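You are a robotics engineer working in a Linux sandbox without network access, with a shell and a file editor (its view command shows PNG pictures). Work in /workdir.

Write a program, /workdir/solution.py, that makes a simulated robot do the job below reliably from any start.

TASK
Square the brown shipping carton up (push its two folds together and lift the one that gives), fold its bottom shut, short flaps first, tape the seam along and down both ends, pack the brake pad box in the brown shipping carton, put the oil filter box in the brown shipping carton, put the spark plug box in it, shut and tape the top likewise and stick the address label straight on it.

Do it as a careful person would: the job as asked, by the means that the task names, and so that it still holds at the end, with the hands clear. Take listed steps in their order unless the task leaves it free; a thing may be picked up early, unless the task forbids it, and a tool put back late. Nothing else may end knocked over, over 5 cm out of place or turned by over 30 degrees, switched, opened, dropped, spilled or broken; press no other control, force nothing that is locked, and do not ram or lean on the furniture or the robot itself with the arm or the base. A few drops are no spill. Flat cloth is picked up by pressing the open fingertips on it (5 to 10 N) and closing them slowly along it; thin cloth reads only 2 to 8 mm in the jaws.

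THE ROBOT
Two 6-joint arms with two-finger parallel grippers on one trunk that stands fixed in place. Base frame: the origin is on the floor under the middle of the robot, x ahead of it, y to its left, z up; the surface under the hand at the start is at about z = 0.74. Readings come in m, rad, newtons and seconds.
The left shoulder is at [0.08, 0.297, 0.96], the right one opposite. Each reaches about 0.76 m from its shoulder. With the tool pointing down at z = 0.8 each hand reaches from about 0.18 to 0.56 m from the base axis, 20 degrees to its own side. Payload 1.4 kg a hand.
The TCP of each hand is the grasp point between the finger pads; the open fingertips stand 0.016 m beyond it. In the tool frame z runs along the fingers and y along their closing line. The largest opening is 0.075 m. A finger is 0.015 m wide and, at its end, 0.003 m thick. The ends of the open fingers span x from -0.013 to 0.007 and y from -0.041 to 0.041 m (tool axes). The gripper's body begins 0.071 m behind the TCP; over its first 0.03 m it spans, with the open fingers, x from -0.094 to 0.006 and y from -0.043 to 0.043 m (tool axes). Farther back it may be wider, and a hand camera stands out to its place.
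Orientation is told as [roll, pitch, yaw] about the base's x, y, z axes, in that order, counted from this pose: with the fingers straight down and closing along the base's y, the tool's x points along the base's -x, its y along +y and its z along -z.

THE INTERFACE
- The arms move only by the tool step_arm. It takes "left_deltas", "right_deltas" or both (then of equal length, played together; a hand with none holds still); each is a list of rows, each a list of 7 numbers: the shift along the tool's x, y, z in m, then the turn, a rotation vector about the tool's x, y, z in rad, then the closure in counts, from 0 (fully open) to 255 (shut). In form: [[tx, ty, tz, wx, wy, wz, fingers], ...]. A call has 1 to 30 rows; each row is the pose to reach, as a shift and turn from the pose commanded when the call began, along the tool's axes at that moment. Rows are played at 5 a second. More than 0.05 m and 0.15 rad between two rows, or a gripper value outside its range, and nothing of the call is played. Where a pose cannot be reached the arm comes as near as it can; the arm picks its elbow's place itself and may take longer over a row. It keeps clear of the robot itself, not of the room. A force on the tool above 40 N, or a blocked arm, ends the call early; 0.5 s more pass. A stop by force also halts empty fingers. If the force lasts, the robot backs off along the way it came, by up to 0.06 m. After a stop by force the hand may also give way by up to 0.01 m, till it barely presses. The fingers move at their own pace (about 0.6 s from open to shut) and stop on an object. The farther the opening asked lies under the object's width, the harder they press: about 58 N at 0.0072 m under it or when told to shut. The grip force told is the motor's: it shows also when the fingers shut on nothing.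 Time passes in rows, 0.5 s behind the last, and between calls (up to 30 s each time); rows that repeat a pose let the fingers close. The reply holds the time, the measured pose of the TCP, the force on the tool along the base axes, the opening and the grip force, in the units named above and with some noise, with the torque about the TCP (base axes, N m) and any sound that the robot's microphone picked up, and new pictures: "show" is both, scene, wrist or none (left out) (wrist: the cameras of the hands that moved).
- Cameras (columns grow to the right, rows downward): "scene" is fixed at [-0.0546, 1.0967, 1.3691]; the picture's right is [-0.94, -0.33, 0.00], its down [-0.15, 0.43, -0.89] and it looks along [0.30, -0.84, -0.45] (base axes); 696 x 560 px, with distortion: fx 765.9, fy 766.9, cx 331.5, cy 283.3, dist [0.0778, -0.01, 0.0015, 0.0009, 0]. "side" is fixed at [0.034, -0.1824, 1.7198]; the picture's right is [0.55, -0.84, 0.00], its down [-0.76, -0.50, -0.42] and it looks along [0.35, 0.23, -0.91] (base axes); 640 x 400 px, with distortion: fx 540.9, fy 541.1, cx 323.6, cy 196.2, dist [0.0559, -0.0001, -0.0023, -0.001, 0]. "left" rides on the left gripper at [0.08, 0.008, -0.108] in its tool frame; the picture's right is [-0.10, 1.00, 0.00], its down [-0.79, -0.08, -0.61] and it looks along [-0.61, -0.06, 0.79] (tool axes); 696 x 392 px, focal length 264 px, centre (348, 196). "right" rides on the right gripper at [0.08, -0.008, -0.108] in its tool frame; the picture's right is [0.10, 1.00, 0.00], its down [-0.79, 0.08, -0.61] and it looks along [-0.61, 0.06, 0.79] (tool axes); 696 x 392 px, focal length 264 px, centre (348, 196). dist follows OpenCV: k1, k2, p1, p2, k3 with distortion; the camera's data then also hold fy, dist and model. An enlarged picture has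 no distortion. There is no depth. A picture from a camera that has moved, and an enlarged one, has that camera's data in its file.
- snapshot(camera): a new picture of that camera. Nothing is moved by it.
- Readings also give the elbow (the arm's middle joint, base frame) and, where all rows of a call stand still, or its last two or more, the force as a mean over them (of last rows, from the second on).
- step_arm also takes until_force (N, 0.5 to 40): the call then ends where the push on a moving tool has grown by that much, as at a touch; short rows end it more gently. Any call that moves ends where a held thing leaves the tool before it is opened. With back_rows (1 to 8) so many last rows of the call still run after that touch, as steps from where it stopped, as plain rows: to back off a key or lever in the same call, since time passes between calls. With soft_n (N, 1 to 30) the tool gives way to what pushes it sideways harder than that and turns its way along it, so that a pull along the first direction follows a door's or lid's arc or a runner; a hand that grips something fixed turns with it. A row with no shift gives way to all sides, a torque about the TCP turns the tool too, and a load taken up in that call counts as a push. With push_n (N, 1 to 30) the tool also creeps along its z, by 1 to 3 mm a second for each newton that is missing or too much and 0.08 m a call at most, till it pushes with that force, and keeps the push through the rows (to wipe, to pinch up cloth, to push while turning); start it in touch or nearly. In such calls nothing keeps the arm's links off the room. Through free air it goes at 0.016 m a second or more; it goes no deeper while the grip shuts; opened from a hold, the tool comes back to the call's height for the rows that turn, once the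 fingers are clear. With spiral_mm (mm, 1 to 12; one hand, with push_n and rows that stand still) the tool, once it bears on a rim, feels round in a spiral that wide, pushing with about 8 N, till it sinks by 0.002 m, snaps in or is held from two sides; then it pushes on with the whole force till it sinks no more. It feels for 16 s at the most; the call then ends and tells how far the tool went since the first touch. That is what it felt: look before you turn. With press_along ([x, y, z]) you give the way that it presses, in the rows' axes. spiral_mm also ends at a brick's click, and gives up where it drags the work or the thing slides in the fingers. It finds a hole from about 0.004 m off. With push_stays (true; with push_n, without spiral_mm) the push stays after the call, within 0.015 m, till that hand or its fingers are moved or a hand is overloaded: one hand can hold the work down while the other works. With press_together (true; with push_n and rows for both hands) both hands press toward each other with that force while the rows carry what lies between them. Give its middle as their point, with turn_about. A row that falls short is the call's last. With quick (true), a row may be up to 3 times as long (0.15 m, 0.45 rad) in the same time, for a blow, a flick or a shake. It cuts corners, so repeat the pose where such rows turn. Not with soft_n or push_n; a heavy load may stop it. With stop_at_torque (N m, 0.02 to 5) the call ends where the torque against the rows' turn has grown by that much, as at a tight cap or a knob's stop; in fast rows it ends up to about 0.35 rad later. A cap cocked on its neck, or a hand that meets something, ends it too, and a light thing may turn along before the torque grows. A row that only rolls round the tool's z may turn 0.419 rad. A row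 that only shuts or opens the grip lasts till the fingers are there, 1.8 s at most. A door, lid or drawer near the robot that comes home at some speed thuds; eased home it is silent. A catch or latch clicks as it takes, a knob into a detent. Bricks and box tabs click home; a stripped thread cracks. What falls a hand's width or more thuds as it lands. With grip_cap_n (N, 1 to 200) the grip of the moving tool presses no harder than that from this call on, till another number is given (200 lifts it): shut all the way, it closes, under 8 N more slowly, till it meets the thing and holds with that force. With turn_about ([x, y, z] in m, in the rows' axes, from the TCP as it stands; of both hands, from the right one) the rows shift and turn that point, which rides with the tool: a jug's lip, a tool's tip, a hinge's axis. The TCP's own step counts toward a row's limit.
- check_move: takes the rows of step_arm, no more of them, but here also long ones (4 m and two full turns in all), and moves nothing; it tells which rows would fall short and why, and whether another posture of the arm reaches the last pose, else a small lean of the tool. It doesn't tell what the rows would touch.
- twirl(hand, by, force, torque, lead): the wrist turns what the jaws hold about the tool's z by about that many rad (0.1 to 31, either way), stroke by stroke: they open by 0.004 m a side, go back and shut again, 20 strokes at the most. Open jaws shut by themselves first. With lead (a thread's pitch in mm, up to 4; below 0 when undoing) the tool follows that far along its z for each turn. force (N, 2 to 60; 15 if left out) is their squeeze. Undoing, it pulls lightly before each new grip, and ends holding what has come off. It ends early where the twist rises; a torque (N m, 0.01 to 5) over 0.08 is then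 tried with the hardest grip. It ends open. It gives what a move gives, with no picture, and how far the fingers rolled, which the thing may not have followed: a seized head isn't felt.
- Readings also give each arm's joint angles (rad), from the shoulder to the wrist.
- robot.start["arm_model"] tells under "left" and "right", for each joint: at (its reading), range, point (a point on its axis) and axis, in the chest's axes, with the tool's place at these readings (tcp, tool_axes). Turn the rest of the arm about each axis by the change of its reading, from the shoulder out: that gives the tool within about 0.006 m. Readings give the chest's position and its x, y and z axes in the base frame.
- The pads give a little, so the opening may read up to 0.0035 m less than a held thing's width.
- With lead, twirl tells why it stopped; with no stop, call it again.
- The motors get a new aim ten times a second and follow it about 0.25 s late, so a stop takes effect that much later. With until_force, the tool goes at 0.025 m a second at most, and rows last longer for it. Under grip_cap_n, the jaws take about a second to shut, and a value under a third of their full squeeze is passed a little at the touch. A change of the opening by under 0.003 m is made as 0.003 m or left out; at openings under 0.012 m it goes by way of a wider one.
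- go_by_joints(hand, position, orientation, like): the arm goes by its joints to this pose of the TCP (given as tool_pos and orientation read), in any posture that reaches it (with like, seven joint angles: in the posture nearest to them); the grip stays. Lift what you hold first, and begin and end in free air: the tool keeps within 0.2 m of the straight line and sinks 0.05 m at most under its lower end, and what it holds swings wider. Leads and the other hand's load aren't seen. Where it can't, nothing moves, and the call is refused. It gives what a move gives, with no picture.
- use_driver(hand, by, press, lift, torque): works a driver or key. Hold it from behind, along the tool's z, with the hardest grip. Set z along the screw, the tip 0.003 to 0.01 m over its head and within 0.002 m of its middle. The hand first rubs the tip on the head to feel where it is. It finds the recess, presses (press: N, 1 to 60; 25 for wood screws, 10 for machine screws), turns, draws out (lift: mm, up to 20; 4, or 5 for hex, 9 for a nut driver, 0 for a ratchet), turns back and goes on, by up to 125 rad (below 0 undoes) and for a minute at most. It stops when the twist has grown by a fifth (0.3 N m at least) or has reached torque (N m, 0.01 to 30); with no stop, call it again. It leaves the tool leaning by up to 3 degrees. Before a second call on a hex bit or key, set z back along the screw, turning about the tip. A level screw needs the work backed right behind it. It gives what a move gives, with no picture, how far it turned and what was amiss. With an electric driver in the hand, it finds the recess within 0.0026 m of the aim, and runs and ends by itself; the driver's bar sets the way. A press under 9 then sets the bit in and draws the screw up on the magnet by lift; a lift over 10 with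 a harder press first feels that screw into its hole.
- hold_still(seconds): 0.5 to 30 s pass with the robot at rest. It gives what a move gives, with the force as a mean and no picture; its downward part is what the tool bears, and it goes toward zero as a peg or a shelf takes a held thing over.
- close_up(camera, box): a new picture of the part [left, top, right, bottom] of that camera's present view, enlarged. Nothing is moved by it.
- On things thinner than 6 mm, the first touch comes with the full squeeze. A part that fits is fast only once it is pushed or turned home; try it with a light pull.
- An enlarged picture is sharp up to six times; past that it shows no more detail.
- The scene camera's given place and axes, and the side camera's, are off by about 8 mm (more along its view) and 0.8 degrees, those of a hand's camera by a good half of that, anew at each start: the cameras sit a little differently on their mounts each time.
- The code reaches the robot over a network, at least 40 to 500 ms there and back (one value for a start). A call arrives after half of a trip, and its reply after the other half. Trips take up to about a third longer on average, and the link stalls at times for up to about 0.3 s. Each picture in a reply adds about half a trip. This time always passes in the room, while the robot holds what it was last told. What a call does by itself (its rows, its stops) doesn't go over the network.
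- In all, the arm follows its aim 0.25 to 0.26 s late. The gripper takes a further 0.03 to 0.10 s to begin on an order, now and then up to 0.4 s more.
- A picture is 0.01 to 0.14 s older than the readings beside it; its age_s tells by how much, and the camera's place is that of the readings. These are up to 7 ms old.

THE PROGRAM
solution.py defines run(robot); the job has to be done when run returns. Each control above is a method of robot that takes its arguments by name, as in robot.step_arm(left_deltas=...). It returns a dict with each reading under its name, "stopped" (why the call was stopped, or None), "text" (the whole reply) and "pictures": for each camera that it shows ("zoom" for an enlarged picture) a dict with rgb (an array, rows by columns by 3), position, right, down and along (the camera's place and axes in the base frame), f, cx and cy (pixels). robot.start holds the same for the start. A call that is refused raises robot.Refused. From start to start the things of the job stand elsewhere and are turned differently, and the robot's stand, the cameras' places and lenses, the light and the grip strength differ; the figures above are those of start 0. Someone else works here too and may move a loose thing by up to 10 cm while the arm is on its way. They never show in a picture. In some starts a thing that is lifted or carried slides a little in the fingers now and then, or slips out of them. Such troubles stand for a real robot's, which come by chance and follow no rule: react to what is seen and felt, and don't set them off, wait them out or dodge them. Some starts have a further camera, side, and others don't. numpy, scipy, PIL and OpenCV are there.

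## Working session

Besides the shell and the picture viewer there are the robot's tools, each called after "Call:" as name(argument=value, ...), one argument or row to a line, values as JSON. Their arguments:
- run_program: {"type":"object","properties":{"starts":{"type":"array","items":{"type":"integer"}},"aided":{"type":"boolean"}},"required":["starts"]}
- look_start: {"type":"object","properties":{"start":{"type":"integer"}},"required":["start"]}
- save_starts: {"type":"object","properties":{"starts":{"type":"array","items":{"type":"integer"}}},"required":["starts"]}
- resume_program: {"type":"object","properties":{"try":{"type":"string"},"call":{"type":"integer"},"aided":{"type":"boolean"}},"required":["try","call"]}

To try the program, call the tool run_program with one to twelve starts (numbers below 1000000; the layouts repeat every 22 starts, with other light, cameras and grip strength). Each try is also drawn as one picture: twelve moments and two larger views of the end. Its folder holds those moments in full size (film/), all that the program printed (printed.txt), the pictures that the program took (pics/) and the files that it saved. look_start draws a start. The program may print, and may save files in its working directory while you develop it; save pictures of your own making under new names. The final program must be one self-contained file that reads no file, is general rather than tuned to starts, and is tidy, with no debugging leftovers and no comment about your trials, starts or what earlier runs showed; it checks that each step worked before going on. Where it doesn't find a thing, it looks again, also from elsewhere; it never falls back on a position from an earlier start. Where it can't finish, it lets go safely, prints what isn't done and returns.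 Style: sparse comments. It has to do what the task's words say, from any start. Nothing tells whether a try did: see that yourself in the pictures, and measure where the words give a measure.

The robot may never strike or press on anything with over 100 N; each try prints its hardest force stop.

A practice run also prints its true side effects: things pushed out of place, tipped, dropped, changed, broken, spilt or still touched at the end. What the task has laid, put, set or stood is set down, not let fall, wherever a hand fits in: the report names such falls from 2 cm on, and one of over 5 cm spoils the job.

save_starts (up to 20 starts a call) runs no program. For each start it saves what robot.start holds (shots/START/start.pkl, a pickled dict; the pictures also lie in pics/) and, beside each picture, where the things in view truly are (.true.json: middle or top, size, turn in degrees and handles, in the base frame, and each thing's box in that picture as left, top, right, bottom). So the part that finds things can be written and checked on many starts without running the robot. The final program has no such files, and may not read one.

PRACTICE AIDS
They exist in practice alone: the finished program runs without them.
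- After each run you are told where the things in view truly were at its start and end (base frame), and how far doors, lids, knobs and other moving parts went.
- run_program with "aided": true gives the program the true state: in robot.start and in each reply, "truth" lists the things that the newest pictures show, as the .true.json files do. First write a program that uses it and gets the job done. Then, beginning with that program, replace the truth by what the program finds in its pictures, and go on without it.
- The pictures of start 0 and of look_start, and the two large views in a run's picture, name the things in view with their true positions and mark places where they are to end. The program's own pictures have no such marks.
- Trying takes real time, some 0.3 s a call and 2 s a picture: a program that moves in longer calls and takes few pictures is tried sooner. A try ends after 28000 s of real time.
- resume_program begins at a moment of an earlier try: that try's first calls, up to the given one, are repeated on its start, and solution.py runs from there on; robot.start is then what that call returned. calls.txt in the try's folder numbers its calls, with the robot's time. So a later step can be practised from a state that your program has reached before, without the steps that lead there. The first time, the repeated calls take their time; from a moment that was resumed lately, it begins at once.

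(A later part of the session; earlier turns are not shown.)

```bash
cd /workdir && cat src/a_geom.py src/b_arm.py
```

```text
import contextlib
import functools
import itertools
import math
import re

import cv2
import numpy as np
from scipy import ndimage
from scipy.linalg import block_diag
from scipy.sparse.csgraph import dijkstra
from scipy.spatial.transform import Rotation

UP = np.array([0.0, 0.0, 1.0])
DOWN_POSE = np.diag([-1.0, 1.0, -1.0])
SIDES = ("left", "right")
rad = math.radians
deg = math.degrees


def vec(*a):
    return np.array(a, float)


def unit(v):
    v = np.asarray(v, float)
    return v / (np.linalg.norm(v) + 1e-12)


def rot(v):
    return Rotation.from_rotvec(np.asarray(v, float)).as_matrix()


def rotvec(R):
    return Rotation.from_matrix(R).as_rotvec()


def rx(a):
    c, s = math.cos(a), math.sin(a)
    return np.array([[1, 0, 0], [0, c, -s], [0, s, c]])


def ry(a):
    c, s = math.cos(a), math.sin(a)
    return np.array([[c, 0, s], [0, 1, 0], [-s, 0, c]])


def rz(a):
    c, s = math.cos(a), math.sin(a)
    return np.array([[c, -s, 0], [s, c, 0], [0, 0, 1]])


def wrap(a, period=2 * math.pi):
    return (a + period / 2) % period - period / 2


def pose(p=(0, 0, 0), R=None):
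    T = np.eye(4)
    T[:3, 3] = p
    if R is not None:
        T[:3, :3] = R
    return T


def inv(T):
    return pose(-T[:3, :3].T @ T[:3, 3], T[:3, :3].T)


def apply(T, p):
    return np.asarray(p, float) @ T[:3, :3].T + T[:3, 3]


def shifted(T, d):
    return pose(T[:3, 3] + d, T[:3, :3])


def turned(T, point, turn):
    R = rot(turn)
    return pose(point + R @ (T[:3, 3] - point), R @ T[:3, :3])


def blend(A, B, t):
    return pose(A[:3, 3] + t * (B[:3, 3] - A[:3, 3]), rot(t * rotvec(B[:3, :3] @ A[:3, :3].T)) @ A[:3, :3])


def gap(A, B):
    return np.linalg.norm(A[:3, 3] - B[:3, 3]), np.linalg.norm(rotvec(B[:3, :3] @ A[:3, :3].T))


def near(A, B, distance, angle):
    return (np.array(gap(A, B)) < (distance, angle)).all()


def axes(z, x=None, y=None):
    z = unit(z)
    if y is None:
        y = np.cross(z, x)
    y = unit(y - z * np.dot(y, z))
    return np.column_stack([np.cross(y, z), y, z])


def down(yaw=0.0, pitch=0.0):
    """Fingers down, turned by yaw; a positive pitch lifts them away from the camera's side."""
    return rz(yaw) @ ry(-pitch) @ DOWN_POSE


def heading(angle):
    return vec(math.cos(angle), math.sin(angle), 0)


def azimuth(v):
    return math.atan2(v[1], v[0])


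def choose(options, merits_of, enough=1.0):
    """The earliest option whose worst merit is about the best, and that merit."""
    best = None, -math.inf
    for option in options:
        worst = enough
        for merit in merits_of(option):
            worst = min(worst, merit)
            if worst < best[1] + 0.01:
                break
        else:
            best = option, worst
        if best[1] >= enough:
            break
    return best


# ---------------------------------------------------------------- kinematics

BASE = {"left": vec(0.06, 0.3, 0.96), "right": vec(0.06, -0.3, 0.96)}
SIGN = {"left": 1.0, "right": -1.0}
OTHER = {"left": "right", "right": "left"}
UPPER, FORE, FORE_BEND = 0.264, math.hypot(0.245, 0.06), math.atan2(0.06, 0.245)
WRIST, HAND, OFFSET = 0.074, 0.1663, 0.044
LOW = vec(-2.583, -1.536, 0.035, -1.536, 0.035, -2.059)
HIGH = vec(3.019, 2.059, 3.054, 1.536, 3.107, 2.059)
SLOWNESS = vec(2.0, 1.8, 1.8, 1.4, 1.4, 1.3)
TIP = vec(-0.002, 0, 0.016)
REST = {"left": pose((0.3, 0.36, 1.0), down(rad(-45), 0.1)), "right": pose((0.3, -0.4, 1.0), down(rad(40), 0.1))}


def links(side, q):
    """Shoulder, elbow, wrist and hand joints, the hand joint's axis and the tool's pose, for rows of joint angles."""
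    q = np.atleast_2d(q)
    s = SIGN[side]
    yaw, fore = -s * q[:, 0], q[:, 1] + q[:, 2] - FORE_BEND
    pitch = q[:, 1] + q[:, 2] + q[:, 3] - math.pi

    def leaning(a):
        return np.stack([np.sin(a) * np.cos(yaw), np.sin(a) * np.sin(yaw), np.cos(a)], -1)

    shoulder = BASE[side] + 0.02 * leaning(0 * yaw + math.pi / 2)
    elbow = shoulder + UPPER * leaning(q[:, 1])
    wrist = elbow + FORE * leaning(fore)
    cross = wrist - WRIST * leaning(pitch)
    R = Rotation.from_euler("ZYX", np.stack([yaw, pitch, s * (q[:, 4] - math.pi / 2)], -1))
    R = (R * Rotation.from_euler("z", s * q[:, 5:6])).as_matrix()
    T = np.tile(np.eye(4), (len(q), 1, 1))
    T[:, :3, :3] = R @ DOWN_POSE
    T[:, :3, 3] = cross + R @ vec(-OFFSET, 0, -HAND)
    return shoulder, elbow, wrist, cross, leaning(pitch + math.pi / 2), T


def tool(side, q):
    return links(side, q)[-1][0]


def solve(side, T):
    """Joint angles for a tool pose, and how far (rad) they stay inside the arm's limits."""
    s = SIGN[side]
    R = T[:3, :3]
    c = T[:3, 3] - OFFSET * R[:, 0] - HAND * R[:, 2] - BASE[side]
    yaw = math.atan2(c[1], c[0])
    M = rz(-yaw) @ R @ DOWN_POSE
    pitch = math.atan2(M[0, 2], M[2, 2])
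    roll = -math.asin(max(-1.0, min(1.0, M[1, 2])))
    spin = math.atan2(M[1, 0], M[1, 1])
    r = math.hypot(c[0], c[1]) - 0.02 + WRIST * math.sin(pitch)
    h = c[2] + WRIST * math.cos(pitch)
    d = math.hypot(r, h)
    cosine = (d * d - UPPER ** 2 - FORE ** 2) / (2 * UPPER * FORE)
    bend = math.acos(max(-1.0, min(1.0, cosine)))
    lean = math.atan2(r, h) - math.atan2(FORE * math.sin(bend), UPPER + FORE * math.cos(bend))
    elbow = bend + FORE_BEND
    q = vec(-s * yaw, lean, elbow, wrap(pitch - lean - elbow + math.pi), math.pi / 2 + s * roll, s * spin)
    return q, min((q - LOW).min(), (HIGH - q).min(), (UPPER + FORE - d) * 12)


def jacobian(side, q):
    """How the TCP shifts and turns with each joint."""
    T = links(side, q + 1e-5 * np.eye(7, 6, -1))[-1]
    D = T[1:, :3, :3] @ T[0, :3, :3].T
    return np.vstack([(T[1:, :3, 3] - T[0, :3, 3]).T, D[:, 2, 1], D[:, 0, 2], D[:, 1, 0]]) / 1e-5


# Readings are off by joint offsets, a shift and a tilt of the base, and the sag of shoulder and wrist; least so at the hub.
HUB = {side: vec(0.43, 0.33 * SIGN[side], 1.05) for side in SIDES}
HUB_SHIFT = {side: jacobian(side, solve(side, pose(HUB[side], down(-0.4 * SIGN[side])))[0])[:3] for side in SIDES}
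USUAL_FLAWS = vec(0, 0.006, 0, 0, 0, 0, 0, 0, 0, 0.0025, -0.011, 0.017, 0.02)
FLAW_SPREAD = vec(0.008, 0.003, 0.007, 0.038, 0.024, 0.036, 0.002, 0.001, 0.001, 0.003, 0.004, 0.005, 0.005)


def flawed(side, q, flaws):
    """The base's displacement and the joints' offsets that stand between these readings and the true pose."""
    shoulder, _, wrist, _, axis, _ = links(side, q)
    sag = vec(0, flaws[11] * (np.linalg.norm((wrist - shoulder)[0, :2]) - 0.35), 0, flaws[12] * axis[0, 2], 0, 0)
    return turned(pose(flaws[6:9] - HUB_SHIFT[side] @ flaws[:6]), HUB[side], (*flaws[9:11], 0)), flaws[:6] + sag


def true_tool(side, q, flaws):
    base, offsets = flawed(side, q, flaws)
    return base @ tool(side, q + offsets)


def tip_at(point, R, at=TIP):
    return pose(point - R @ at, R)


def eased(side, T):
    """The pose, leant toward the shoulder just enough for the wrist to reach it."""
    axis = np.cross(UP, unit((BASE[side] - T[:3, 3]) * (1, 1, 0)))
    options = [turned(T, T[:3, 3], angle * axis) for angle in np.arange(0, 0.6, 0.05)]
    return max(options, key=lambda P: min(solve(side, P)[1], 0.1))


# ---------------------------------------------------------------- shapes and free paths

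TABLE = 0.74
FINGER = np.array([(-0.006, 0.003, 0.013, 0.003), (0.003, 0.003, 0.013, 0.003),
                   (-0.008, 0.004, 0.003, 0.004), (0.002, 0.004, 0.003, 0.004),
                   (-0.009, 0.006, -0.01, 0.006), (0, 0.006, -0.01, 0.006),
                   (-0.012, 0.009, -0.024, 0.009), (-0.003, 0.009, -0.024, 0.009),
                   (-0.018, 0.013, -0.04, 0.013), (-0.007, 0.013, -0.04, 0.013),
                   (-0.035, 0.016, -0.056, 0.016), (-0.01, 0.016, -0.056, 0.016)]
                  + [(x, y, -0.068, 0.011) for x in (-0.083, -0.06, -0.035, -0.005) for y in (0.011, 0.028)])
PALM = np.array([(x, y, -0.084, 0.014) for x in np.linspace(-0.08, -0.008, 4) for y in np.linspace(-0.032, 0.032, 4)]
                + [(-OFFSET, 0, z, 0.032) for z in (-0.115, -0.145, -0.175)]
                + [(-0.083, 0, -0.11, 0.015), (0.087, 0, -0.117, 0.025)]
                + [(x, 0, -0.126, 0.009) for x in (0.005, 0.025, 0.045, 0.065)])
FIXED = {"table": (pose((0.8, 0, TABLE - 0.5)), vec(0.7, 1.2, 0.5)),
         "platform": (pose((-0.05, 0, 0.845)), vec(0.215, 0.44, 0.035)),
         "post": (pose((-0.02, 0, 1.3)), vec(0.05, 0.05, 0.45)),
         "left base": (pose((0.06, 0.3, 0.93)), vec(0.055, 0.05, 0.07)),
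         "right base": (pose((0.06, -0.3, 0.93)), vec(0.055, 0.05, 0.07))}


def hand_balls(width):
    finger = FINGER + (0, width / 2, 0, 0)
    return np.vstack([finger, finger * (1, -1, 1, 1), PALM])


def poking(point, R, way, width=0.0):
    """The tool pose whose fingertips meet, at this point, a surface that lies across the way."""
    balls = hand_balls(width)
    balls = balls[balls[:, 2] > 0.01]
    weights = np.exp(balls[:, :3] @ (way @ R) / 0.002)
    return tip_at(point - 0.003 * way, R, weights @ balls[:, :3] / weights.sum())


def arm_balls(side, q, carried, whole=False):
    """Centres and radii of balls that cover the arm and the balls that ride with the tool."""
    shoulder, elbow, wrist, cross, axis, T = links(side, q)
    P = [cross + 0.06 * axis, (cross + wrist) / 2 + 0.035 * axis, wrist]
    P += [elbow + t * (wrist - elbow) for t in (0, 0.2, 0.4, 0.6, 0.8)]
    radii = [0.038, 0.035, 0.038, 0.048, 0.043, 0.038, 0.035, 0.035]
    if whole:
        P += [shoulder + t * (elbow - shoulder) for t in (0.2, 0.4, 0.6, 0.8)]
        radii += [0.04] * 4
    hand = carried[:, :3] @ T[:, :3, :3].transpose(0, 2, 1) + T[:, None, :3, 3]
    return np.concatenate([hand, np.stack(P, 1)], 1), np.r_[carried[:, 3], radii]


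def box_distance(points, box):
    T, half = box
    out = np.abs(T[:3, :3].T @ (points - T[:3, 3]).reshape(-1, 3).T) - half[:, None]
    return (np.sqrt((np.maximum(out, 0) ** 2).sum(0)) + np.minimum(out.max(0), 0)).reshape(points.shape[:-1])


def ball_distance(points, radii, others, other_radii):
    square = (points ** 2).sum(-1)[..., None] + (others ** 2).sum(-1)[..., None, :] - 2 * points @ others.swapaxes(-1, -2)
    return (np.sqrt(np.abs(square)) - radii[:, None] - other_radii).min((-1, -2))


def duration(q0, q1):
    return float(np.linalg.norm((q1 - q0) * SLOWNESS))


def between(q0, q1):
    return q0 + np.linspace(0, 1, 2 + int(duration(q0, q1) / 0.09))[:, None] * (q1 - q0)


def free_path(side, q0, q1, room):
    """Joint waypoints round the obstacles; room gives the distance to each of them for rows of joint angles."""
    ends = room(np.array([q0, q1]))
    if ends[1].min() < -0.004:
        return None
    rng = np.random.default_rng(0)

    def clearance(a, b):
        Q = between(a, b)
        distances = room(Q)
        excused = np.minimum(*(end - 0.004 + 0.025 * np.abs(Q - q).sum(1)[:, None] ** 2 for end, q in zip(ends, (q0, q1))))
        return np.where(distances > excused, 1, distances).min()

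    def roomy(poses, margin):
        Q = np.array([q for q, slack in (solve(side, T) for T in poses) if slack > 0.06]).reshape(-1, 6)
        return list(Q[room(Q).min(1) > margin]) if len(Q) else []

    ways = [unit(way) for way in itertools.product((0, -1, 1), (0, -1, 1), (1, 0)) if any(way)]
    for margin in (0.035, 0.027, 0.018, 0.01):
        if clearance(q0, q1) > margin:
            return [q0, q1]
        nodes, edges = [q0, q1, *roomy([REST[side]], margin)], {(0, 1): False}
        for k, T in enumerate((tool(side, q0), tool(side, q1))):
            near = roomy([*links(side, nodes[k] + rng.normal(0, 0.2, (40, 6)))[-1],
                          *(shifted(T, reach * way) for reach in (0.05, 0.1, 0.16) for way in (*ways, -T[:3, 2]))], margin + 0.005)
            for q in itertools.islice((q for q in near[::-1] if clearance(nodes[k], q) > margin), 8):
                edges[k, len(nodes)] = True
                nodes.append(q)
        for _ in range(3):
            cost = np.linalg.norm((np.array(nodes)[:, None] - nodes) * SLOWNESS, axis=2) + 0.3
            for k in np.flatnonzero(ends.min(1) < margin):
                cost[k] = cost[:, k] = [cost[k, j] * edges.get((k, j), False) for j in range(len(nodes))]
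            for edge, free in edges.items():
                cost[edge] = cost[edge[::-1]] = cost[edge] * free
            for _ in range(70):
                before = dijkstra(cost, indices=1, return_predecessors=True)[1]
                if before[0] < 0:
                    break
                path = [0]
                while path[-1] != 1:
                    path.append(before[path[-1]])
                for edge in map(tuple, map(sorted, itertools.pairwise(path))):
                    if edge not in edges:
                        edges[edge] = clearance(nodes[edge[0]], nodes[edge[1]]) > margin
                    if not edges[edge]:
                        cost[edge] = cost[edge[::-1]] = 0
                        break
                else:
                    return [nodes[i] for i in path]
            middles = links(side, q0 + rng.uniform(0, 1, (50, 1)) * (q1 - q0))[-1]
            nodes += roomy([pose(T[:3, 3] + rng.normal((0, 0.04 * SIGN[side], 0.1), 0.07), rot(rng.normal(0, 0.15, 3)) @ T[:3, :3])
                            for T in middles], margin + 0.02)[:10]
    return None
```

```bash
cd /workdir && cat src/c_motion.py src/d_things.py
```

```text
# ---------------------------------------------------------------- moving the soft arms

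GAIN = vec(80, 80, 80, 10, 10, 10)
BAND = np.radians([0.2, 1.15, 0.9, 0.7, 0.6, 0.55])
LEVER = vec(0.4, 0.4, 0.35, 0.25, 0.18, 0.1)
FLEX = 0.06
OPEN, SHUT = 0.075, 0.0


class Failed(Exception):
    pass


class Moved(Failed):
    pass


class Arm:
    """One arm's readings and aim; commands lead the aim by the joints' friction and by their give under load."""

    def __init__(self, side):
        self.side = side
        self.lead, self.trim, self.strain, self.flaws = np.zeros(6), np.zeros(6), np.zeros(6), USUAL_FLAWS
        self.push, self.opening, self.known = np.zeros(3), OPEN, False
        self.let_go()

    def let_go(self):
        self.load, self.carried, self.weight, self.weight_at, self.push_at = None, np.zeros((0, 4)), 0.0, TIP, TIP

    def read(self, reply):
        side = self.side
        R = Rotation.from_euler("xyz", reply[side + "_orientation"]).as_matrix() @ DOWN_POSE
        self.told, self.joints = pose(reply[side + "_tool_pos"], R), np.delete(reply[side + "_joint angles"], 2)
        self.force, self.width = vec(*reply[side + "_wrist_force"]), reply[side + "_grip_width"]
        self.locate()

    def locate(self):
        self.pose = true_tool(self.side, self.joints - FLEX * self.strain, self.flaws)
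        self.q = solve(self.side, self.pose)[0]

    def rest_at(self, command):
        self.command, self.aim, self.aim_q = command, self.pose, self.q
        self.lead, self.trim, self.push = np.zeros(6), np.zeros(6), np.zeros(3)

    def command_for(self, T, push):
        q = solve(self.side, T)[0]
        self.lead = np.clip(self.lead + (q - self.aim_q) / 0.004, -1, 1)
        self.aim, self.aim_q = T, q
        R, lift = T[:3, :3], self.weight * UP
        wrench = np.r_[push + lift, np.cross(R @ self.push_at, push) + np.cross(R @ self.weight_at, lift)]
        self.strain = jacobian(self.side, q).T @ wrench / GAIN
        base, offsets = flawed(self.side, q, self.flaws)
        q = solve(self.side, inv(base) @ T)[0] - offsets + self.lead * BAND + self.trim + (1 + FLEX) * self.strain
        return tool(self.side, np.clip(q, np.maximum(LOW, (-9, -9, 0.35, -9, -9, -9)) + 0.02, HIGH - 0.02))

    def miss(self, along=None):
        if along is not None:
            return abs((self.tip - apply(self.aim, TIP)) @ along)
        distance, angle = gap(self.aim, self.pose)
        return max(distance, angle / 8)

    def correct(self, tolerance):
        error, offset = self.aim_q - self.q, self.lead * BAND + self.trim
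        way = np.sign(error)
        driven = (offset + error) * way > 0.3 * BAND
        wanted = np.where(driven, offset + error + 0.05 * way * BAND, 0.7 * way * BAND)
        offset = np.where(np.abs(error) * LEVER > tolerance, wanted, offset)
        self.lead = np.clip(offset / BAND, -1, 1)
        self.trim = np.clip(offset - self.lead * BAND, -0.06, 0.06)

    def busy(self):
        return self.push.any() or self.load

    def balls(self, width=None):
        return np.vstack([hand_balls(max(self.width, self.opening) if width is None else width), self.carried])

    @property
    def tip(self):
        return apply(self.pose, TIP)


class Body:
    def __init__(self, robot):
        self.robot = robot
        self.arm = {side: Arm(side) for side in SIDES}
        self.left, self.right = self.arm["left"], self.arm["right"]
        self.boxes, self.heard = dict(FIXED), []
        for arm in self.arm.values():
            arm.read(robot.start)
            arm.rest_at(arm.told)

    def call(self, name, **args):
        try:
            reply = getattr(self.robot, name)(**args)
        except self.robot.Refused as refusal:
            raise Failed(refusal) from None
        self.heard += [sound for line in re.findall(r"heard: (.*)", reply["text"]) for sound in line.split(", ")]
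        if "left_tool_pos" in reply:
            for arm in self.arm.values():
                arm.read(reply)
        return reply

    def home(self, side):
        """Makes the arm's commanded pose known by sending it, by its joints, to where it is; returns that pose."""
        arm = self.arm[side]
        T = arm.told
        angles = Rotation.from_matrix(T[:3, :3] @ DOWN_POSE).as_euler("xyz")
        try:
            self.call("go_by_joints", hand=side, position=T[:3, 3].tolist(), orientation=angles.tolist(),
                      like=np.insert(arm.joints, 2, 0).tolist())
            arm.known = True
        except Failed:
            arm.known = False
        return T

    def room(self, side, ignore=(), width=None, other=None, alone=False, extra=()):
        """A function that gives the arm's distance to each obstacle for rows of joint angles."""
        boxes = [box for name, box in self.boxes.items() if not name.startswith(tuple(ignore))] + list(extra)
        mate = self.arm[OTHER[side]]
        others, other_radii = arm_balls(mate.side, mate.aim_q if other is None else other, mate.balls(), whole=True)
        carried = self.arm[side].balls(width)

        def distances(Q):
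            points, radii = arm_balls(side, Q, carried)
            out = [(box_distance(points, box) - radii).min(1) for box in boxes]
            return np.stack(out if alone else out + [ball_distance(points, radii, others, other_radii)], 1)
        return distances

    def merit(self, side, poses, ignore=(), width=None, alone=True, extra=()):
        """How well poses suit the arm: 1 with ample room and reach, below 0 where they are impossible."""
        solved = [solve(side, T) for T in poses]
        slack = min(s for _, s in solved) / 0.35
        if slack < 0:
            return slack - 1
        return min(1.0, slack, self.room(side, ignore, width, alone=alone, extra=extra)(np.array([q for q, _ in solved])).min() / 0.025)

    def best(self, side, options, poses_of, also=lambda option: 1, **room):
        """The earliest of the options whose poses suit the arm about best."""
        merits = [min(self.merit(side, poses_of(option), **room), also(option)) - 0.002 * k for k, option in enumerate(options)]
        k = int(np.argmax(merits))
        return options[k], merits[k]

    def play(self, rows, hold, pushes=None, **args):
        """Plays aims row by row; returns False if a touch that was asked for ended them."""
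        commands = {}
        for side, aims in rows.items():
            arm = self.arm[side]
            start, arm.push = arm.push, (pushes or {}).get(side, arm.push)
            commands[side] = [arm.command] + [arm.command_for(T, start + (arm.push - start) * (k + 1) / len(aims))
                                              for k, T in enumerate(aims)]
        fine = {side: [] for side in rows}
        for k in range(len(next(iter(rows.values())))):
            gaps = np.array([gap(c[k], c[k + 1]) for c in commands.values()])
            n = max(1, math.ceil((gaps / (0.049, 0.147)).max()))
            for side, c in commands.items():
                fine[side] += [blend(c[k], c[k + 1], (i + 1) / n) for i in range(n)]
        fine = {side: c + c[-1:] * hold for side, c in fine.items()}
        excuses = 4
        while any(fine.values()):
            done = min(30, *map(len, fine.values()))
            for side, c in fine.items():
                arm = self.arm[side]
                closure = round(255 * (1 - arm.opening / OPEN))
                args[side + "_deltas"] = [[*D[:3, 3].tolist(), *rotvec(D[:3, :3]).tolist(), closure] for D in inv(arm.command) @ c[:done]]
                arm.command = c[done - 1]
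            reply = self.call("step_arm", **args)
            why = reply["stopped"] or next((line for line in reply["text"].splitlines() if "out of reach" in line), None)
            if why is None:
                fine = {side: c[done:] for side, c in fine.items()}
                continue
            for side in rows:
                self.arm[side].command = self.arm[side].told if reply["stopped"] else self.home(side)
            # Open fingers that come off a surface count as having lost it; then, as after a short row, the other rows still apply.
            harmless = not reply["stopped"] or ("left the tool" in why and not any(self.arm[side].load for side in rows if side + " hand" in why))
            excuses -= 1
            if not harmless or excuses < 0:
                for side in rows:
                    self.arm[side].rest_at(self.arm[side].command)
                if "until_force" in args and "as much as was asked" in why:
                    return False
                raise Failed(why)
            row = int(re.search(r"row (\d+)", why)[1]) - bool(reply["stopped"])
            fine = {side: [blend(self.arm[side].command, T, t) for T in c[row:row + 1] for t in (0.25, 0.5, 0.75)] + c[row:] for side, c in fine.items()}
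        return True

    def move(self, left=None, right=None, speed=0.12, spin=0.6, hold=0, grip=None, push=None, rows=1, **args):
        """Straight moves through poses, for one hand or for both in step."""
        paths = {side: p if isinstance(p, list) else [p] for side, p in zip(SIDES, (left, right)) if p is not None}
        for side in [*(grip or {}), *(push or {})]:
            paths.setdefault(side, [self.arm[side].aim])
            self.arm[side].opening = (grip or {}).get(side, self.arm[side].opening)
        aims = {side: [self.arm[side].aim] for side in paths}
        for k in range(max(len(p) for p in paths.values())):
            legs = {side: (aims[side][-1], p[min(k, len(p) - 1)]) for side, p in paths.items()}
            n = max(rows, math.ceil(5 * (np.array([gap(*leg) for leg in legs.values()]) / (speed, spin)).max() - 1e-6))
            for side, leg in legs.items():
                aims[side] += [blend(*leg, (i + 1) / n) for i in range(n)]
        return self.play({side: a[1:] for side, a in aims.items()}, hold, push, **args)

    def touch(self, side, way, force=7):
        """Moves by at most the way until the hand meets something; tells whether it did."""
        return not self.move(**{side: shifted(self.arm[side].aim, way)}, speed=0.025, hold=1, until_force=force)

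    def grip(self, side, opening, force=200):
        self.move(grip={side: opening}, hold=4, grip_cap_n=force)
        return self.arm[side].width

    def settle(self, *sides, tolerance=0.003, along=None, tries=3):
        """Works off what the joints' friction has left between the aim and the hand."""
        for _ in range(tries):
            off = [self.arm[side] for side in sides if self.arm[side].miss(along) > tolerance]
            if not off:
                return
            for arm in off:
                arm.correct(tolerance / 3)
            self.move(**{arm.side: arm.aim for arm in off}, hold=1)

    def go(self, left=None, right=None, grip=None, ignore=(), settle=True):
        """Takes one hand or both through free air to their poses; fingers shut before the way and open after it."""
        goals = {side: solve(side, T)[0] for side, T in zip(SIDES, (left, right)) if T is not None}
        shutting, opening = ({side: width for side, width in (grip or {}).items() if sign * (width - self.arm[side].opening) > 0} for sign in (-1, 1))
        for side in goals:
            if not self.arm[side].known:
                self.arm[side].rest_at(self.home(side))
        if shutting:
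            self.move(grip=shutting, hold=2)
        for part in self.plan(goals, ignore):
            self.follow(part, ignore)
        if opening:
            self.move(grip=opening, hold=2)
        if settle:
            self.settle(*goals)

    def withdraw(self, side):
        """Eases the hand off whatever it is near, step by step along the way that gains the most room."""
        arm = self.arm[side]
        arm.rest_at(self.home(side))
        room, path = self.room(side), [arm.aim]
        for _ in range(5):
            options = [shifted(path[-1], 0.012 * unit(way)) for way in (*itertools.product((0, -1, 1), (0, -1, 1), (0, 1)), -arm.aim[:3, 2])]
            Q, slack = map(np.array, zip(*(solve(side, T) for T in options)))
            rise = [T[2, 3] for T in options]
            path.append(options[np.argmax(np.minimum(room(Q), 0.03).sum(1) + 0.3 * np.array(rise) + 0.1 * np.minimum(slack, 0.1))])
        self.move(**{side: path}, speed=0.04)

    def rest(self, *sides):
        self.go(**{side: REST[side] for side in sides or SIDES}, settle=False)

    def plan(self, goals, ignore):
        """Paths to play one after the other; an arm that is in the way draws back first."""
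        parts = self.paths(goals, ignore)
        for side in () if parts else sorted((s for s in SIDES if not self.arm[s].push.any()), key=goals.__contains__):
            for part in self.paths({side: solve(side, REST[side])[0]}, ignore):
                yield part
            parts = self.paths(goals, ignore)
            if parts:
                break
        if not parts:
            raise Failed("no free path for the arms")
        yield from parts

    def paths(self, goals, ignore):
        for order in itertools.permutations(goals):
            paths, other = {}, None
            for side in order:
                paths[side] = free_path(side, self.arm[side].aim_q, goals[side], self.room(side, ignore, other=other))
                other = goals[side]
            if all(paths.values()):
                if len(paths) == 2:
                    balls = [arm_balls(s, self.sample(paths[s], np.linspace(0, 1, 30)), self.arm[s].balls(), whole=True) for s in SIDES]
                    apart = ball_distance(*balls[0], *balls[1])
                    if apart.min() > min(0.04, apart[0], apart[-1]) - 0.003:
                        return [paths]
                return [{side: paths[side]} for side in order]
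        return []

    @staticmethod
    def sample(path, shares):
        time = np.cumsum([0] + [duration(a, b) + 1e-6 for a, b in zip(path, path[1:])])
        return np.stack([np.interp(shares * time[-1], time, column) for column in np.array(path).T], 1)

    def follow(self, paths, ignore):
        """Plays joint paths, the slower the nearer they pass by something."""
        shares, rows = np.linspace(0, 1, 41), np.zeros(40)
        for side, path in paths.items():
            Q = self.sample(path, shares)
            pace = np.clip(ndimage.minimum_filter1d(self.room(side, ignore, alone=True)(Q).min(1), 5)[1:] / 0.06, 0.3, 1)
            steps = np.array([gap(A, B) for A, B in itertools.pairwise(links(side, Q)[-1])])
            rows = np.maximum(rows, (steps / (0.044, 0.13)).max(1) / pace + 1e-6)
            self.arm[side].trim = np.zeros(6)
        at = np.interp(np.linspace(0, rows.sum(), math.ceil(rows.sum()) + 1)[1:], np.r_[0, rows.cumsum()], shares)
        return self.play({side: list(links(side, self.sample(path, at))[-1]) for side, path in paths.items()},
                         1, {side: np.zeros(3) for side in paths})


# ---------------------------------------------------------------- the things

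BOARD = 0.0037
LENGTH, WIDTH, FLAP = 0.21, 0.15, 0.0765
HINGE = {"front": 0.0506, "back": 0.0506, "left": 0.0467, "right": 0.0467}
LID = HINGE["front"] + BOARD
HEIGHTS = (0.0785, 0.126, 0.0785, 0.0523)
END = {"top": 1.0, "bottom": -1.0}
GOODS = {"brake pad box": vec(0.1, 0.052, 0.028), "oil filter box": vec(0.05, 0.05, 0.042),
         "spark plug box": vec(0.088, 0.025, 0.025)}
TABLETOP = vec(0.633, 1.2, 0.025)
FEEDER = vec(0.118, 0.12, 0.075)
LABEL = vec(0.114, 0.076, 0.0)

# The gun's frame: origin under the handle's middle, x toward the roller, z up while it lies on its plate.
ROLLER, ROLLER_RADIUS = vec(0.231, -0.036, 0.029), 0.012
ROLL, ROLL_RADIUS = vec(0.128, 0.0255, 0.029), 0.054
GUN_WEIGHT = 4.0
GUN_BALLS = np.array([(x, 0, 0.029, 0.018) for x in np.linspace(-0.05, 0.05, 5)]
                     + [(*(ROLL + 0.038 * heading(a))[:2], z, 0.017) for a in np.arange(8) * math.pi / 4 for z in (0.016, 0.042)]
                     + [(x, y, z, 0.013) for x, y in ((0.229, -0.037), (0.208, -0.02), (0.185, -0.02)) for z in (0.013, 0.029, 0.045)]
                     + [(0.058, y, 0.006, 0.012) for y in (0.0, 0.02, 0.04)])


class Carton:
    """Frame: origin in the middle of the walls, x toward the top, y toward the left wall, z toward the back wall."""

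    def __init__(self, T, angle, flaps=None):
        self.T, self.angle = T, angle
        self.flaps = dict(flaps or {(wall, end): 0.0 for wall in HINGE for end in END})

    def corners(self):
        across, rise = vec(0, LENGTH / 2, 0), WIDTH / 2 * vec(0, -math.cos(self.angle), math.sin(self.angle))
        return [across - rise, -across - rise, rise - across, rise + across]

    def level(self):
        """The frame in the middle with y toward the left wall and z up."""
        return pose(self.T[:3, 3], rz(azimuth(self.T[:3, 1]) - math.pi / 2))

    def floor(self):
        """The frame on the table under the middle of the lying carton's front wall."""
        middle = apply(self.T, sum(self.corners()[:2]) / 2)
        return pose((*middle[:2], TABLE), self.level()[:3, :3])

    def turns(self):
        """Its quarter turns from lying on the front wall."""
        return round(math.atan2(-self.T[2, 0], self.T[2, 2]) / (math.pi / 2)) % 4

    def upper_end(self):
        return "top" if self.T[2, 0] > 0 else "bottom"

    def fold(self, degrees, *walls):
        self.flaps.update({(wall, self.upper_end()): rad(degrees) for wall in walls})

    def short_flaps(self):
        return np.degrees([self.flaps[side, self.upper_end()] for side in SIDES])

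    def long_wall(self, side):
        """The wall whose flap this hand folds: the left hand takes the far one."""
        return "back" if SIGN[side] * self.T[:3, 2] @ self.level()[:3, 0] > 0 else "front"

    def long_flap(self, side):
        return self.flaps[self.long_wall(side), self.upper_end()]

    def balance(self):
        """The centre of mass in the level frame."""
        centres, areas = zip(*((T[:3, 3], half[0] * half[1]) for T, half in self.panels().values()))
        return apply(inv(self.level()), np.average(centres, 0, areas)) * (1, 0, 1)

    def panels(self):
        """Boxes of the walls and flaps; their x runs toward the top or the flap's edge, their z points outward."""
        out, corners = {}, self.corners()
        for k, wall in enumerate(("front", "right", "back", "left")):
            a, b = corners[k], corners[(k + 1) % 4]
            normal = np.cross(vec(1, 0, 0), unit(b - a))
            middle, half = (a + b + BOARD * normal) / 2, np.linalg.norm(b - a) / 2
            out[wall] = (self.T @ pose(middle, axes(normal, x=vec(1, 0, 0))), vec(HINGE[wall], half, BOARD / 2))
            for end, sign in END.items():
                fold, straight = self.flaps[wall, end], vec(sign, 0, 0)
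                along = straight * math.cos(fold) - normal * math.sin(fold)
                R = axes(normal * math.cos(fold) + straight * math.sin(fold), x=along)
                T = pose(middle + HINGE[wall] * straight + FLAP / 2 * along, R)
                out[f"{wall} {end}"] = (self.T @ T, vec(FLAP / 2, half - 0.003, BOARD / 2))
        return out


def gun_boxes(G):
    return {"gun handle": (G @ pose((0, 0, 0.025)), vec(0.065, 0.012, 0.023)),
            "gun roll": (G @ pose(ROLL), vec(0.052, 0.052, 0.03)),
            "gun roller": (G @ pose((0.21, -0.02, 0.029)), vec(0.032, 0.03, 0.03))}


def feeder_boxes(F):
    return {"feeder": (F @ pose((0, 0, FEEDER[2] / 2)), FEEDER / 2),
            "feeder label": (F @ pose((-0.03, 0, FEEDER[2])), vec(0.057, 0.04, 0.002))}


def leaflet_boxes(F):
    return {"leaflet": (F @ pose(R=ry(rad(30))) @ pose((0.03, 0, 0.152)), vec(0.03, 0.21, 0.153))}


OBSTACLES = {"gun": gun_boxes, "feeder": feeder_boxes, "leaflet": leaflet_boxes}
```

```bash
cd /workdir && cat src/h_move.py src/i_fold.py
```

```text
# ---------------------------------------------------------------- moving the carton

STILL = np.zeros(3)
SLACK = dict.fromkeys(SIDES, STILL)
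FISTS = dict.fromkeys(SIDES, SHUT)


def leaning(R, toward, angle):
    """The orientation with the hand leant over toward a level direction."""
    return rot(angle * np.cross(UP, toward)) @ R


class Worker:
    def __init__(self, body, eyes):
        self.body, self.eyes = body, eyes

    @property
    def carton(self):
        return self.eyes.carton

    def approach(self, name, left=None, right=None, grip=None):
        """Takes the hands to where their work on a thing begins, and makes sure that it is still there."""
        body, before = self.body, self.eyes.pose(name)
        body.go(left, right, grip)
        aims = [arm.aim for arm in body.arm.values()]
        self.eyes.look(name)
        if not near(before, self.eyes.pose(name), 0.008, 0.1):
            raise Moved(f"the {name} has moved")
        if any(aim is not arm.aim for aim, arm in zip(aims, body.arm.values())):
            body.go(left, right)


class Mover(Worker):
    PINCHES = [(lean, pitch) for lean in (34, 40) for pitch in (45, 55, 35, 62, 25, 68, 15)]

    @staticmethod
    def pinching(side, lean, pitch, half):
        R = ry(-rad(pitch)) @ rx(-SIGN[side] * rad(lean)) @ DOWN_POSE
        return tip_at(vec(0, SIGN[side] * (half + BOARD + 0.003), 0), R)

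    def best_pinch(self, side, frames, ignore=(), half=LENGTH / 2):
        return self.body.best(side, self.PINCHES, lambda o: [F @ self.pinching(side, *o, half + 0.01) for F in frames],
                              ignore=("carton", *ignore), width=0)

    def carry(self, L, legs, half=LENGTH / 2, force=6.5):
        """Pinches the carton between both hands along the y of a frame and leads that along the legs; tells whether it held."""
        body = self.body
        chosen = {side: self.best_pinch(side, [L, *itertools.chain(*legs)], half=half) for side in SIDES}
        print(chosen, half)  # dev
        if min(merit for _, merit in chosen.values()) < 0:
            raise Failed("the hands cannot reach the carton's sides")
        extra = 0.0

        def hands(frames, off=0.0):
            return {side: [F @ self.pinching(side, *chosen[side][0], half + off + extra) for F in frames] for side in SIDES}

        def squeeze(F):
            return {side: -SIGN[side] * force * F[:3, 1] for side in SIDES}

        def give(F):
            return sum(SIGN[side] * (arm.tip - apply(arm.aim, TIP)) @ F[:3, 1] for side, arm in body.arm.items()) / 2
        self.approach("carton", **{side: T[0] for side, T in hands([L], 0.025).items()}, grip=FISTS)
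        body.move(**hands([L], -0.002), speed=0.04)
        body.move(**hands([L]), push=squeeze(L), rows=3, hold=1)
        self.check('pinched')
        extra, F = give(L), L
        body.move(**hands([L]))
        for leg in legs:
            if give(F) < -0.011:
                break
            F = leg[-1]
            body.move(**hands(leg), push=squeeze(F), speed=0.05 if leg is legs[-1] else 0.08, spin=0.5, hold=1)
            self.check(f'carried {give(F):.3f}')
        held = give(F) > -0.011
        body.move(**hands([F], 0.002), push=SLACK, rows=3)
        body.move(**hands([F], 0.03), speed=0.08)
        self.check('released')
        return held

    def turn(self, spot):
        """Turns the carton's near side up; what the wrists cannot turn of that is done by tipping it on its far edge."""
        L = self.carton.level()
        depth, height = L[2, 3] - TABLE, HEIGHTS[(self.carton.turns() + 1) % 4] + 0.001
        goal = spot @ pose(height * UP, ry(math.pi / 2))
        pinch = pose(self.carton.balance() - (0.015, 0, 0))

        def legs(most):
            def frame(angle, lift):
                edge = blend(L @ pose((height, 0, -depth)), spot @ pose((-depth, 0, 0)), min(1.0, angle / most))
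                return edge @ pose(ry(angle) @ vec(-height, 0, depth) + lift * UP, ry(min(angle, most))) @ pose(ry(max(0, angle - most)) @ pinch[:3, 3])
            air = [frame(a, 0.014) for a in np.linspace(0, most, 9)]
            return [air[:3], air[3:6], air[6:], [frame(a, -0.002) for a in np.linspace(most, math.pi / 2, 4)]]

        def merit(most):
            return min(self.best_pinch(side, [L @ pinch, *itertools.chain(*legs(most))])[1] for side in SIDES)
        least = math.atan2(height, depth) + rad(12)
        most = max(np.arange(math.pi / 2, least, -0.08), key=lambda most: min(0.4, merit(most)) + 0.5 * most)
        print('turn by', deg(most), merit(most))  # dev
        if self.carry(L @ pinch, legs(most)):
            self.carton.T = goal @ inv(L) @ self.carton.T
            self.eyes.note()

    def place(self, spot):
        """Carries the carton by its ends or its sides to the spot, or as far toward it as the hands reach."""
        L = self.carton.level()

        def way(goal, turn, lift):
            pinch = pose(self.carton.balance() + 0.012 * UP, rz(turn))
            air = [shifted(blend(L, goal, t) @ pinch, lift * UP) for t in np.linspace(0, 1, 5)]
            return {"frames": [L @ pinch, *air, shifted(goal @ pinch, -0.002 * UP)], "half": WIDTH / 2 if turn else LENGTH / 2}
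        goals = [blend(L, pose((*spot[:2, 3], L[2, 3]), spot[:3, :3]), share) for share in (1, 0.7, 0.5, 0.3)]
        option, _ = choose(itertools.product(goals, (0, -math.pi / 2), (0.014, 0.03)),
                           lambda option: (self.best_pinch(side, **way(*option))[1] for side in SIDES), 0.25)
        frames, half = way(*option).values()
        if self.carry(frames[0], [frames[1:4], frames[4:6], frames[6:]], half):
            self.carton.T = option[0] @ inv(L) @ self.carton.T
            self.eyes.note()

    def slide_flat(self, target):
        """Drags the flat carton under both hands' fingertips until its floor frame is the target."""
        body, B = self.body, self.carton.floor()
        tips, pulls = {}, {}
        for side, spot in (("left", vec(0, 0.06, 0.011)), ("right", vec(0, -0.17, 0.011))):
            ends = apply(B, spot), apply(target, spot)
            options = [down(yaw, pitch) for pitch in (0.2, 0.5, 0) for yaw in (0, 0.4, -0.4)]
            R, _ = body.best(side, options, lambda R: [tip_at(p + 0.03 * UP, R) for p in ends], ignore=("carton",), width=0)
            tips[side], pulls[side] = tip_at(ends[0], R), ends[1] - ends[0]
        self.approach("carton", *(shifted(tips[side], 0.025 * UP) for side in SIDES), grip=FISTS)
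        for side in SIDES:
            body.touch(side, -0.04 * UP)
        rest = {side: body.arm[side].aim for side in SIDES}
        body.move(push={side: -3 * UP + 2.5 * unit(pulls[side]) for side in SIDES})
        body.move(*(shifted(rest[side], pulls[side]) for side in SIDES), speed=0.08, hold=1)
        body.settle(*SIDES, tolerance=0.005, along=unit(sum(pulls.values())), tries=2)
        body.move(*(shifted(body.arm[side].aim, 0.05 * UP) for side in SIDES), push=SLACK)
        self.carton.T = target @ inv(B) @ self.carton.T
        self.eyes.note()


# ---------------------------------------------------------------- squaring and folding

class Folder(Worker):
    @staticmethod
    def on_fold(B, angle):
        """The right hand with its fingertips on the fold between the right and back walls, at this wall angle."""
        R = rx(rad(np.interp(deg(angle), (0, 90, 150), (28, 35, 15)))) @ down(0, rad(15))
        return B @ tip_at(vec(0, -LENGTH / 2 - WIDTH * math.cos(angle), BOARD + WIDTH * math.sin(angle)), R, TIP + (0, 0.003, 0))

    @staticmethod
    def backstop(B):
        return B @ tip_at(vec(0, LENGTH / 2 + 0.014, 0), rx(rad(-28)) @ down(0, rad(15)))

    def bend(self, B, start, end, along, backstop=False, speed=0.07):
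        """Carries the fold along its arc, bearing on the right wall toward its hinge."""
        wall = B[:3, :3] @ vec(0, -math.cos(end), math.sin(end))
        across = B[:3, :3] @ vec(0, math.sin(end), math.cos(end))
        push = {"right": -along * wall + (3.5 * min(1.0, end) if end > start else 0) * across}
        if backstop:
            push["left"] = -0.8 * (push["right"] @ B[:3, 1]) * B[:3, 1] - 3 * UP
        angles = np.linspace(start, end, 2 + int(abs(end - start) / 0.15))[1:]
        return self.body.move(right=[self.on_fold(B, a) for a in angles], push=push, speed=speed)

    def open_carton(self, height):
        """Pushes the two folds together and lifts the right one; returns the floor frame if the walls came upright."""
        body, B = self.body, self.carton.floor()
        y, stop = B[:3, 1], self.backstop(B)
        flat = self.carton.angle < rad(6)
        start = rad(2) if flat else self.carton.angle
        inward = y * math.cos(start) - UP * math.sin(start)
        beside = shifted(self.on_fold(B, start), -0.016 * inward)
        self.approach("carton", shifted(stop, 0.035 * UP), shifted(beside, 0.03 * UP), grip=FISTS)
        body.move(shifted(stop, 0.018 * UP), shifted(beside, 0.01 * UP), speed=0.05)
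        for side in SIDES[:1 + flat]:
            body.touch(side, -0.03 * UP)
            if body.arm[side].tip[2] > TABLE + 0.009:
                raise Failed(f"the {side} hand does not get down to the table")
        lift = flat * (body.right.tip[2] + height - apply(beside, TIP)[2])
        B = shifted(B, (apply(inv(B), body.left.tip)[1] - 0.003 - LENGTH / 2) * y + lift * UP)
        hook = self.on_fold(B, start)
        body.move(right=[shifted(beside, lift * UP), shifted(hook, -0.002 * inward)], push={"left": -3 * UP}, speed=0.03)
        body.move(right=shifted(hook, -0.007 * inward), speed=0.03, hold=1)
        body.settle("right", tolerance=0.0012, along=UP, tries=5 * flat)
        angle, force = start, 8.0
        for _ in range(16):
            aim = angle + min(angle - start, rad(20)) / 2 + rad(1.5) * (force > 8)
            self.bend(B, angle, aim, force, True, 0.03 + 0.06 * angle)
            fold = apply(inv(B), apply(body.right.pose, TIP + (0, 0.003, 0))) - (0, -LENGTH / 2, BOARD)
            before, angle = angle, math.atan2(fold[2], -fold[1])
            reach = np.linalg.norm(fold[1:]) - WIDTH
            self.check(f'open f={force:.0f} aim={deg(aim):.0f} angle={deg(angle):.1f} reach={reach:.3f} left={(body.left.tip - apply(body.left.aim, TIP)) @ y:.3f}')
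            if reach < -0.022 or angle > rad(55):
                break
            force = min(force + 3.5, 26) if angle < rad(12) or reach > 0.004 else max(force - 4, 12)
        opened = angle > rad(55) and abs(reach) < 0.022
        if opened:
            self.bend(B, angle, rad(90), 9, True)
            body.move(left=[shifted(stop, 0.02 * y + 0.02 * UP), shifted(stop, 0.17 * y + 0.16 * UP)], push={"left": STILL}, speed=0.2)
            return B
        body.move(*(shifted(body.arm[side].aim, (0.02 * SIGN[side] * y + 0.04 * UP)) for side in SIDES), push=SLACK, speed=0.05)
        return None

    def overbend(self, B):
        """Bends the walls well past upright, so that they spring back to about square."""
        body = self.body
        self.bend(B, rad(90), rad(115), 8)
        self.bend(B, rad(115), rad(146), 4)
        body.move(right=body.right.aim, hold=2)
        self.check('bent')
        self.bend(B, rad(146), rad(90), 2, speed=0.1)
        body.move(right=shifted(body.right.aim, 0.04 * UP - 0.02 * B[:3, 1]), push={"right": STILL})
        self.carton.T, self.carton.angle = pose((*B[:2, 3], TABLE + WIDTH / 2 + BOARD), B[:3, :3]), math.pi / 2
        self.check('free')

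    @staticmethod
    def on_short_flap(L, side, angle, face=1, radius=0.055):
        """Fingertips on a short flap's outer face, or with a face of -1 on its inner one."""
        s, degrees = SIGN[side], deg(angle)
        roll = np.interp(degrees, (-50, 0, 100, 140), (40, 20, 20, 3)) if face > 0 else np.interp(degrees, (-50, 0), (10, 2))
        inward, outward = vec(0, -s * math.sin(angle), math.cos(angle)), vec(0, s * math.cos(angle), math.sin(angle))
        point = vec(-0.026, s * (LENGTH + BOARD) / 2, HINGE[side]) + radius * inward + face * (BOARD / 2 + 0.002) * outward
        return L @ tip_at(point, rx(-s * rad(roll)) @ down(0, rad(np.interp(degrees, (90, 130), (15, 0)))))

    def sweep(self, L, start, end, face=1, **args):
        angles = np.radians(np.linspace(start, end, 2 + int(abs(end - start) / 15)))
        self.body.move(**{side: [self.on_short_flap(L, side, a, face) for a in angles] for side in SIDES}, **args)

    def fold_short(self, deepest):
        """Both hands fold the short flaps in, past level by as much as they will spring back."""
        body, L = self.body, self.carton.level()
        start = min(*self.carton.short_flaps(), 80)
        self.approach("carton", **{side: self.on_short_flap(L, side, rad(start - 22)) for side in SIDES}, grip=FISTS)
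        self.sweep(L, start - 15, 90, speed=0.07)
        self.sweep(L, 90, deepest, speed=0.06)
        force = 2.5
        for _ in range(4):
            inward = {side: -L[:3, :3] @ vec(0, SIGN[side] * math.cos(rad(deepest)), math.sin(rad(deepest))) for side in SIDES}
            body.move(push={side: force * inward[side] for side in SIDES}, hold=4)
            short = np.mean([(apply(arm.aim, TIP) - arm.tip) @ inward[side] for side, arm in body.arm.items()])
            force = np.clip(force + 250 * short, 0, 9)
            self.check(f'folded {short:.4f} {force:.1f}')
        for side, arm in body.arm.items():
            _, y, z = apply(inv(L), arm.tip)
            self.carton.fold(min(90, 0.61 * deg(math.atan2(LENGTH / 2 - SIGN[side] * y, z - HINGE[side]) + 0.07)), side)
        print('expected', self.carton.short_flaps())  # dev
        self.sweep(L, deepest, 120, speed=0.1, push=SLACK)
        self.sweep(L, 120, 30, speed=0.12)
        self.check('back')

    def spread_short(self):
        """Bends the short flaps outward to make room for a hand."""
        body, L = self.body, self.carton.level()
        inside = {side: self.on_short_flap(L, side, rad(22), -1) for side in SIDES}
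        self.approach("carton", **{side: shifted(T, 0.06 * UP) for side, T in inside.items()}, grip=FISTS)
        body.move(**inside, speed=0.08)
        self.sweep(L, 10, -75, -1, speed=0.06, hold=15)
        self.check('spread')
        self.sweep(L, -75, -5, -1, speed=0.12)
        body.move(**{side: shifted(arm.aim, 0.04 * UP) for side, arm in body.arm.items()})
        self.carton.fold(-28, *SIDES)
        self.eyes.note()
        self.check('back')
        body.rest()

    def fold_long(self, side):
        """One hand folds the long flap on its side. The other backs the carton on the opposite flap or, once that is folded, on its hinge."""
        body, L, mate = self.body, self.carton.level(), OTHER[side]
        span = {"left": SHUT, "right": 0.06}
        angle, backed = self.carton.long_flap(side), self.carton.long_flap(mate)
        radius, low = 0.064, np.interp(backed, (0, rad(45)), (0.044, 0.022))
        on_hinge = mate == "left" and backed > rad(35)

        def facing(hand, a):
            return L[:3, :3] @ vec(SIGN[hand] * math.cos(a), 0, math.sin(a))

        def point(hand, a, r):
            return apply(L, (SIGN[hand] * (WIDTH + BOARD) / 2, 0, HINGE["front"])) + r * facing(hand, a + math.pi / 2)

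        def on_flap(hand, a, r, off=0.0, R=None):
            return poking(point(hand, a, r) + off * facing(hand, a), posture[hand] if R is None else R, -facing(hand, a), span[hand])

        def backing(off=0.0, R=None):
            R = posture[mate] if R is None else R
            if on_hinge:
                return tip_at(point(mate, 0, 0) + off * facing(mate, rad(35)), R, vec(-0.004, -0.012, -0.008))
            return on_flap(mate, backed + rad(8) * (off == 0), low, off, R)

        def best_posture(hand, clear, working):
            if hand == "right":
                options = [down(0, rad(pitch)) for pitch in (45, 38, 52, 30, 60)]
            else:
                ranges = ((-90, -105, -75), (25, 12, 38, 50), (-15, -8)) if on_hinge else ((0, -110, -90, -130), (40, 15, 55), (20, 0, 35))
                options = [leaning(down(rad(yaw), rad(pitch)), vec(1, 0, 0), rad(lean)) for yaw, pitch, lean in itertools.product(*ranges)]
            R, merit = body.best(hand, L[:3, :3] @ options, lambda R: [clear(R)], width=span[hand],
                                 also=lambda R: min(0.7, body.merit(hand, working(R), ("carton",), span[hand])))
            print('posture', hand, (R[:, 2] @ L[:3, :3]).round(2), round(merit, 2))  # dev
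            return R
        posture = {side: best_posture(side, lambda R: on_flap(side, angle, radius, 0.028, R), lambda R: [on_flap(side, a, radius, 0, R) for a in (angle, 0.8, 1.57)]),
                   mate: best_posture(mate, lambda R: backing(0.028, R), lambda R: [backing(0, R)])}
        self.approach("carton", **{side: on_flap(side, angle, radius, 0.025), mate: backing(0.025)}, grip=span)
        body.move(**{side: on_flap(side, angle, radius, 0.006), mate: backing(0.006)}, speed=0.05, hold=1)
        body.settle(*SIDES, along=UP)
        angle, slant, force, give = angle + rad(6), rad(35) if on_hinge else min(backed + rad(8), rad(50)), 6.0, STILL
        body.move(**{side: on_flap(side, angle, radius), mate: backing()}, speed=0.05)
        for _ in range(12):
            aim = angle + rad(14)
            push = {side: -force * facing(side, angle + rad(6)), mate: -force * math.cos(angle + rad(6)) / math.cos(slant) * facing(mate, slant)}
            body.move(**{side: shifted(on_flap(side, aim, 0.064 - 0.006 * aim), give / 2)}, push=push, speed=0.06, hold=1, rows=2)
            give = ((body.arm[mate].tip - apply(body.arm[mate].aim, TIP)) @ facing(mate, slant) / math.cos(slant) + 0.002) * facing(mate, 0)
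            tip = point(side, aim, 0.064 - 0.006 * aim) + body.arm[side].tip - apply(body.arm[side].aim, TIP) - give / 2 - point(side, 0, 0)
            radius = math.hypot(tip @ L[:3, 0], tip[2])
            angle = math.atan2(-tip @ facing(side, 0), tip[2]) - 0.002 / radius
            force = np.clip(force + 10 * (aim - angle - 0.05), 3, 15)
            self.check(f'fold {deg(angle):.0f} f={force:.1f} r={radius:.3f} give={give @ L[:3, 0]:.3f}')
            slipped = not 0.04 < radius < FLAP or np.linalg.norm(give) > 0.02
            if slipped or angle > rad(62):
                break
        L = shifted(L, give)
        if not slipped and angle > rad(62):
            radius, angle = min(radius, 0.066), math.pi / 2
            body.move(**{side: on_flap(side, angle, radius)}, push={side: -max(8, force) * UP, mate: STILL}, speed=0.05)
            body.move(**{mate: backing(0.02)}, hold=12)
            self.check('flat')
        back = [on_flap(side, a, radius, 0.003) for a in np.linspace(angle, angle / 2, 4)]
        body.move(**{side: back, mate: backing(0.02)}, push=SLACK, speed=0.06)
        body.move(**{side: on_flap(side, angle / 2, radius, 0.045), mate: backing(0.05)})
        self.carton.fold(0.56 * deg(angle), self.carton.long_wall(side))
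        self.check('back')
```

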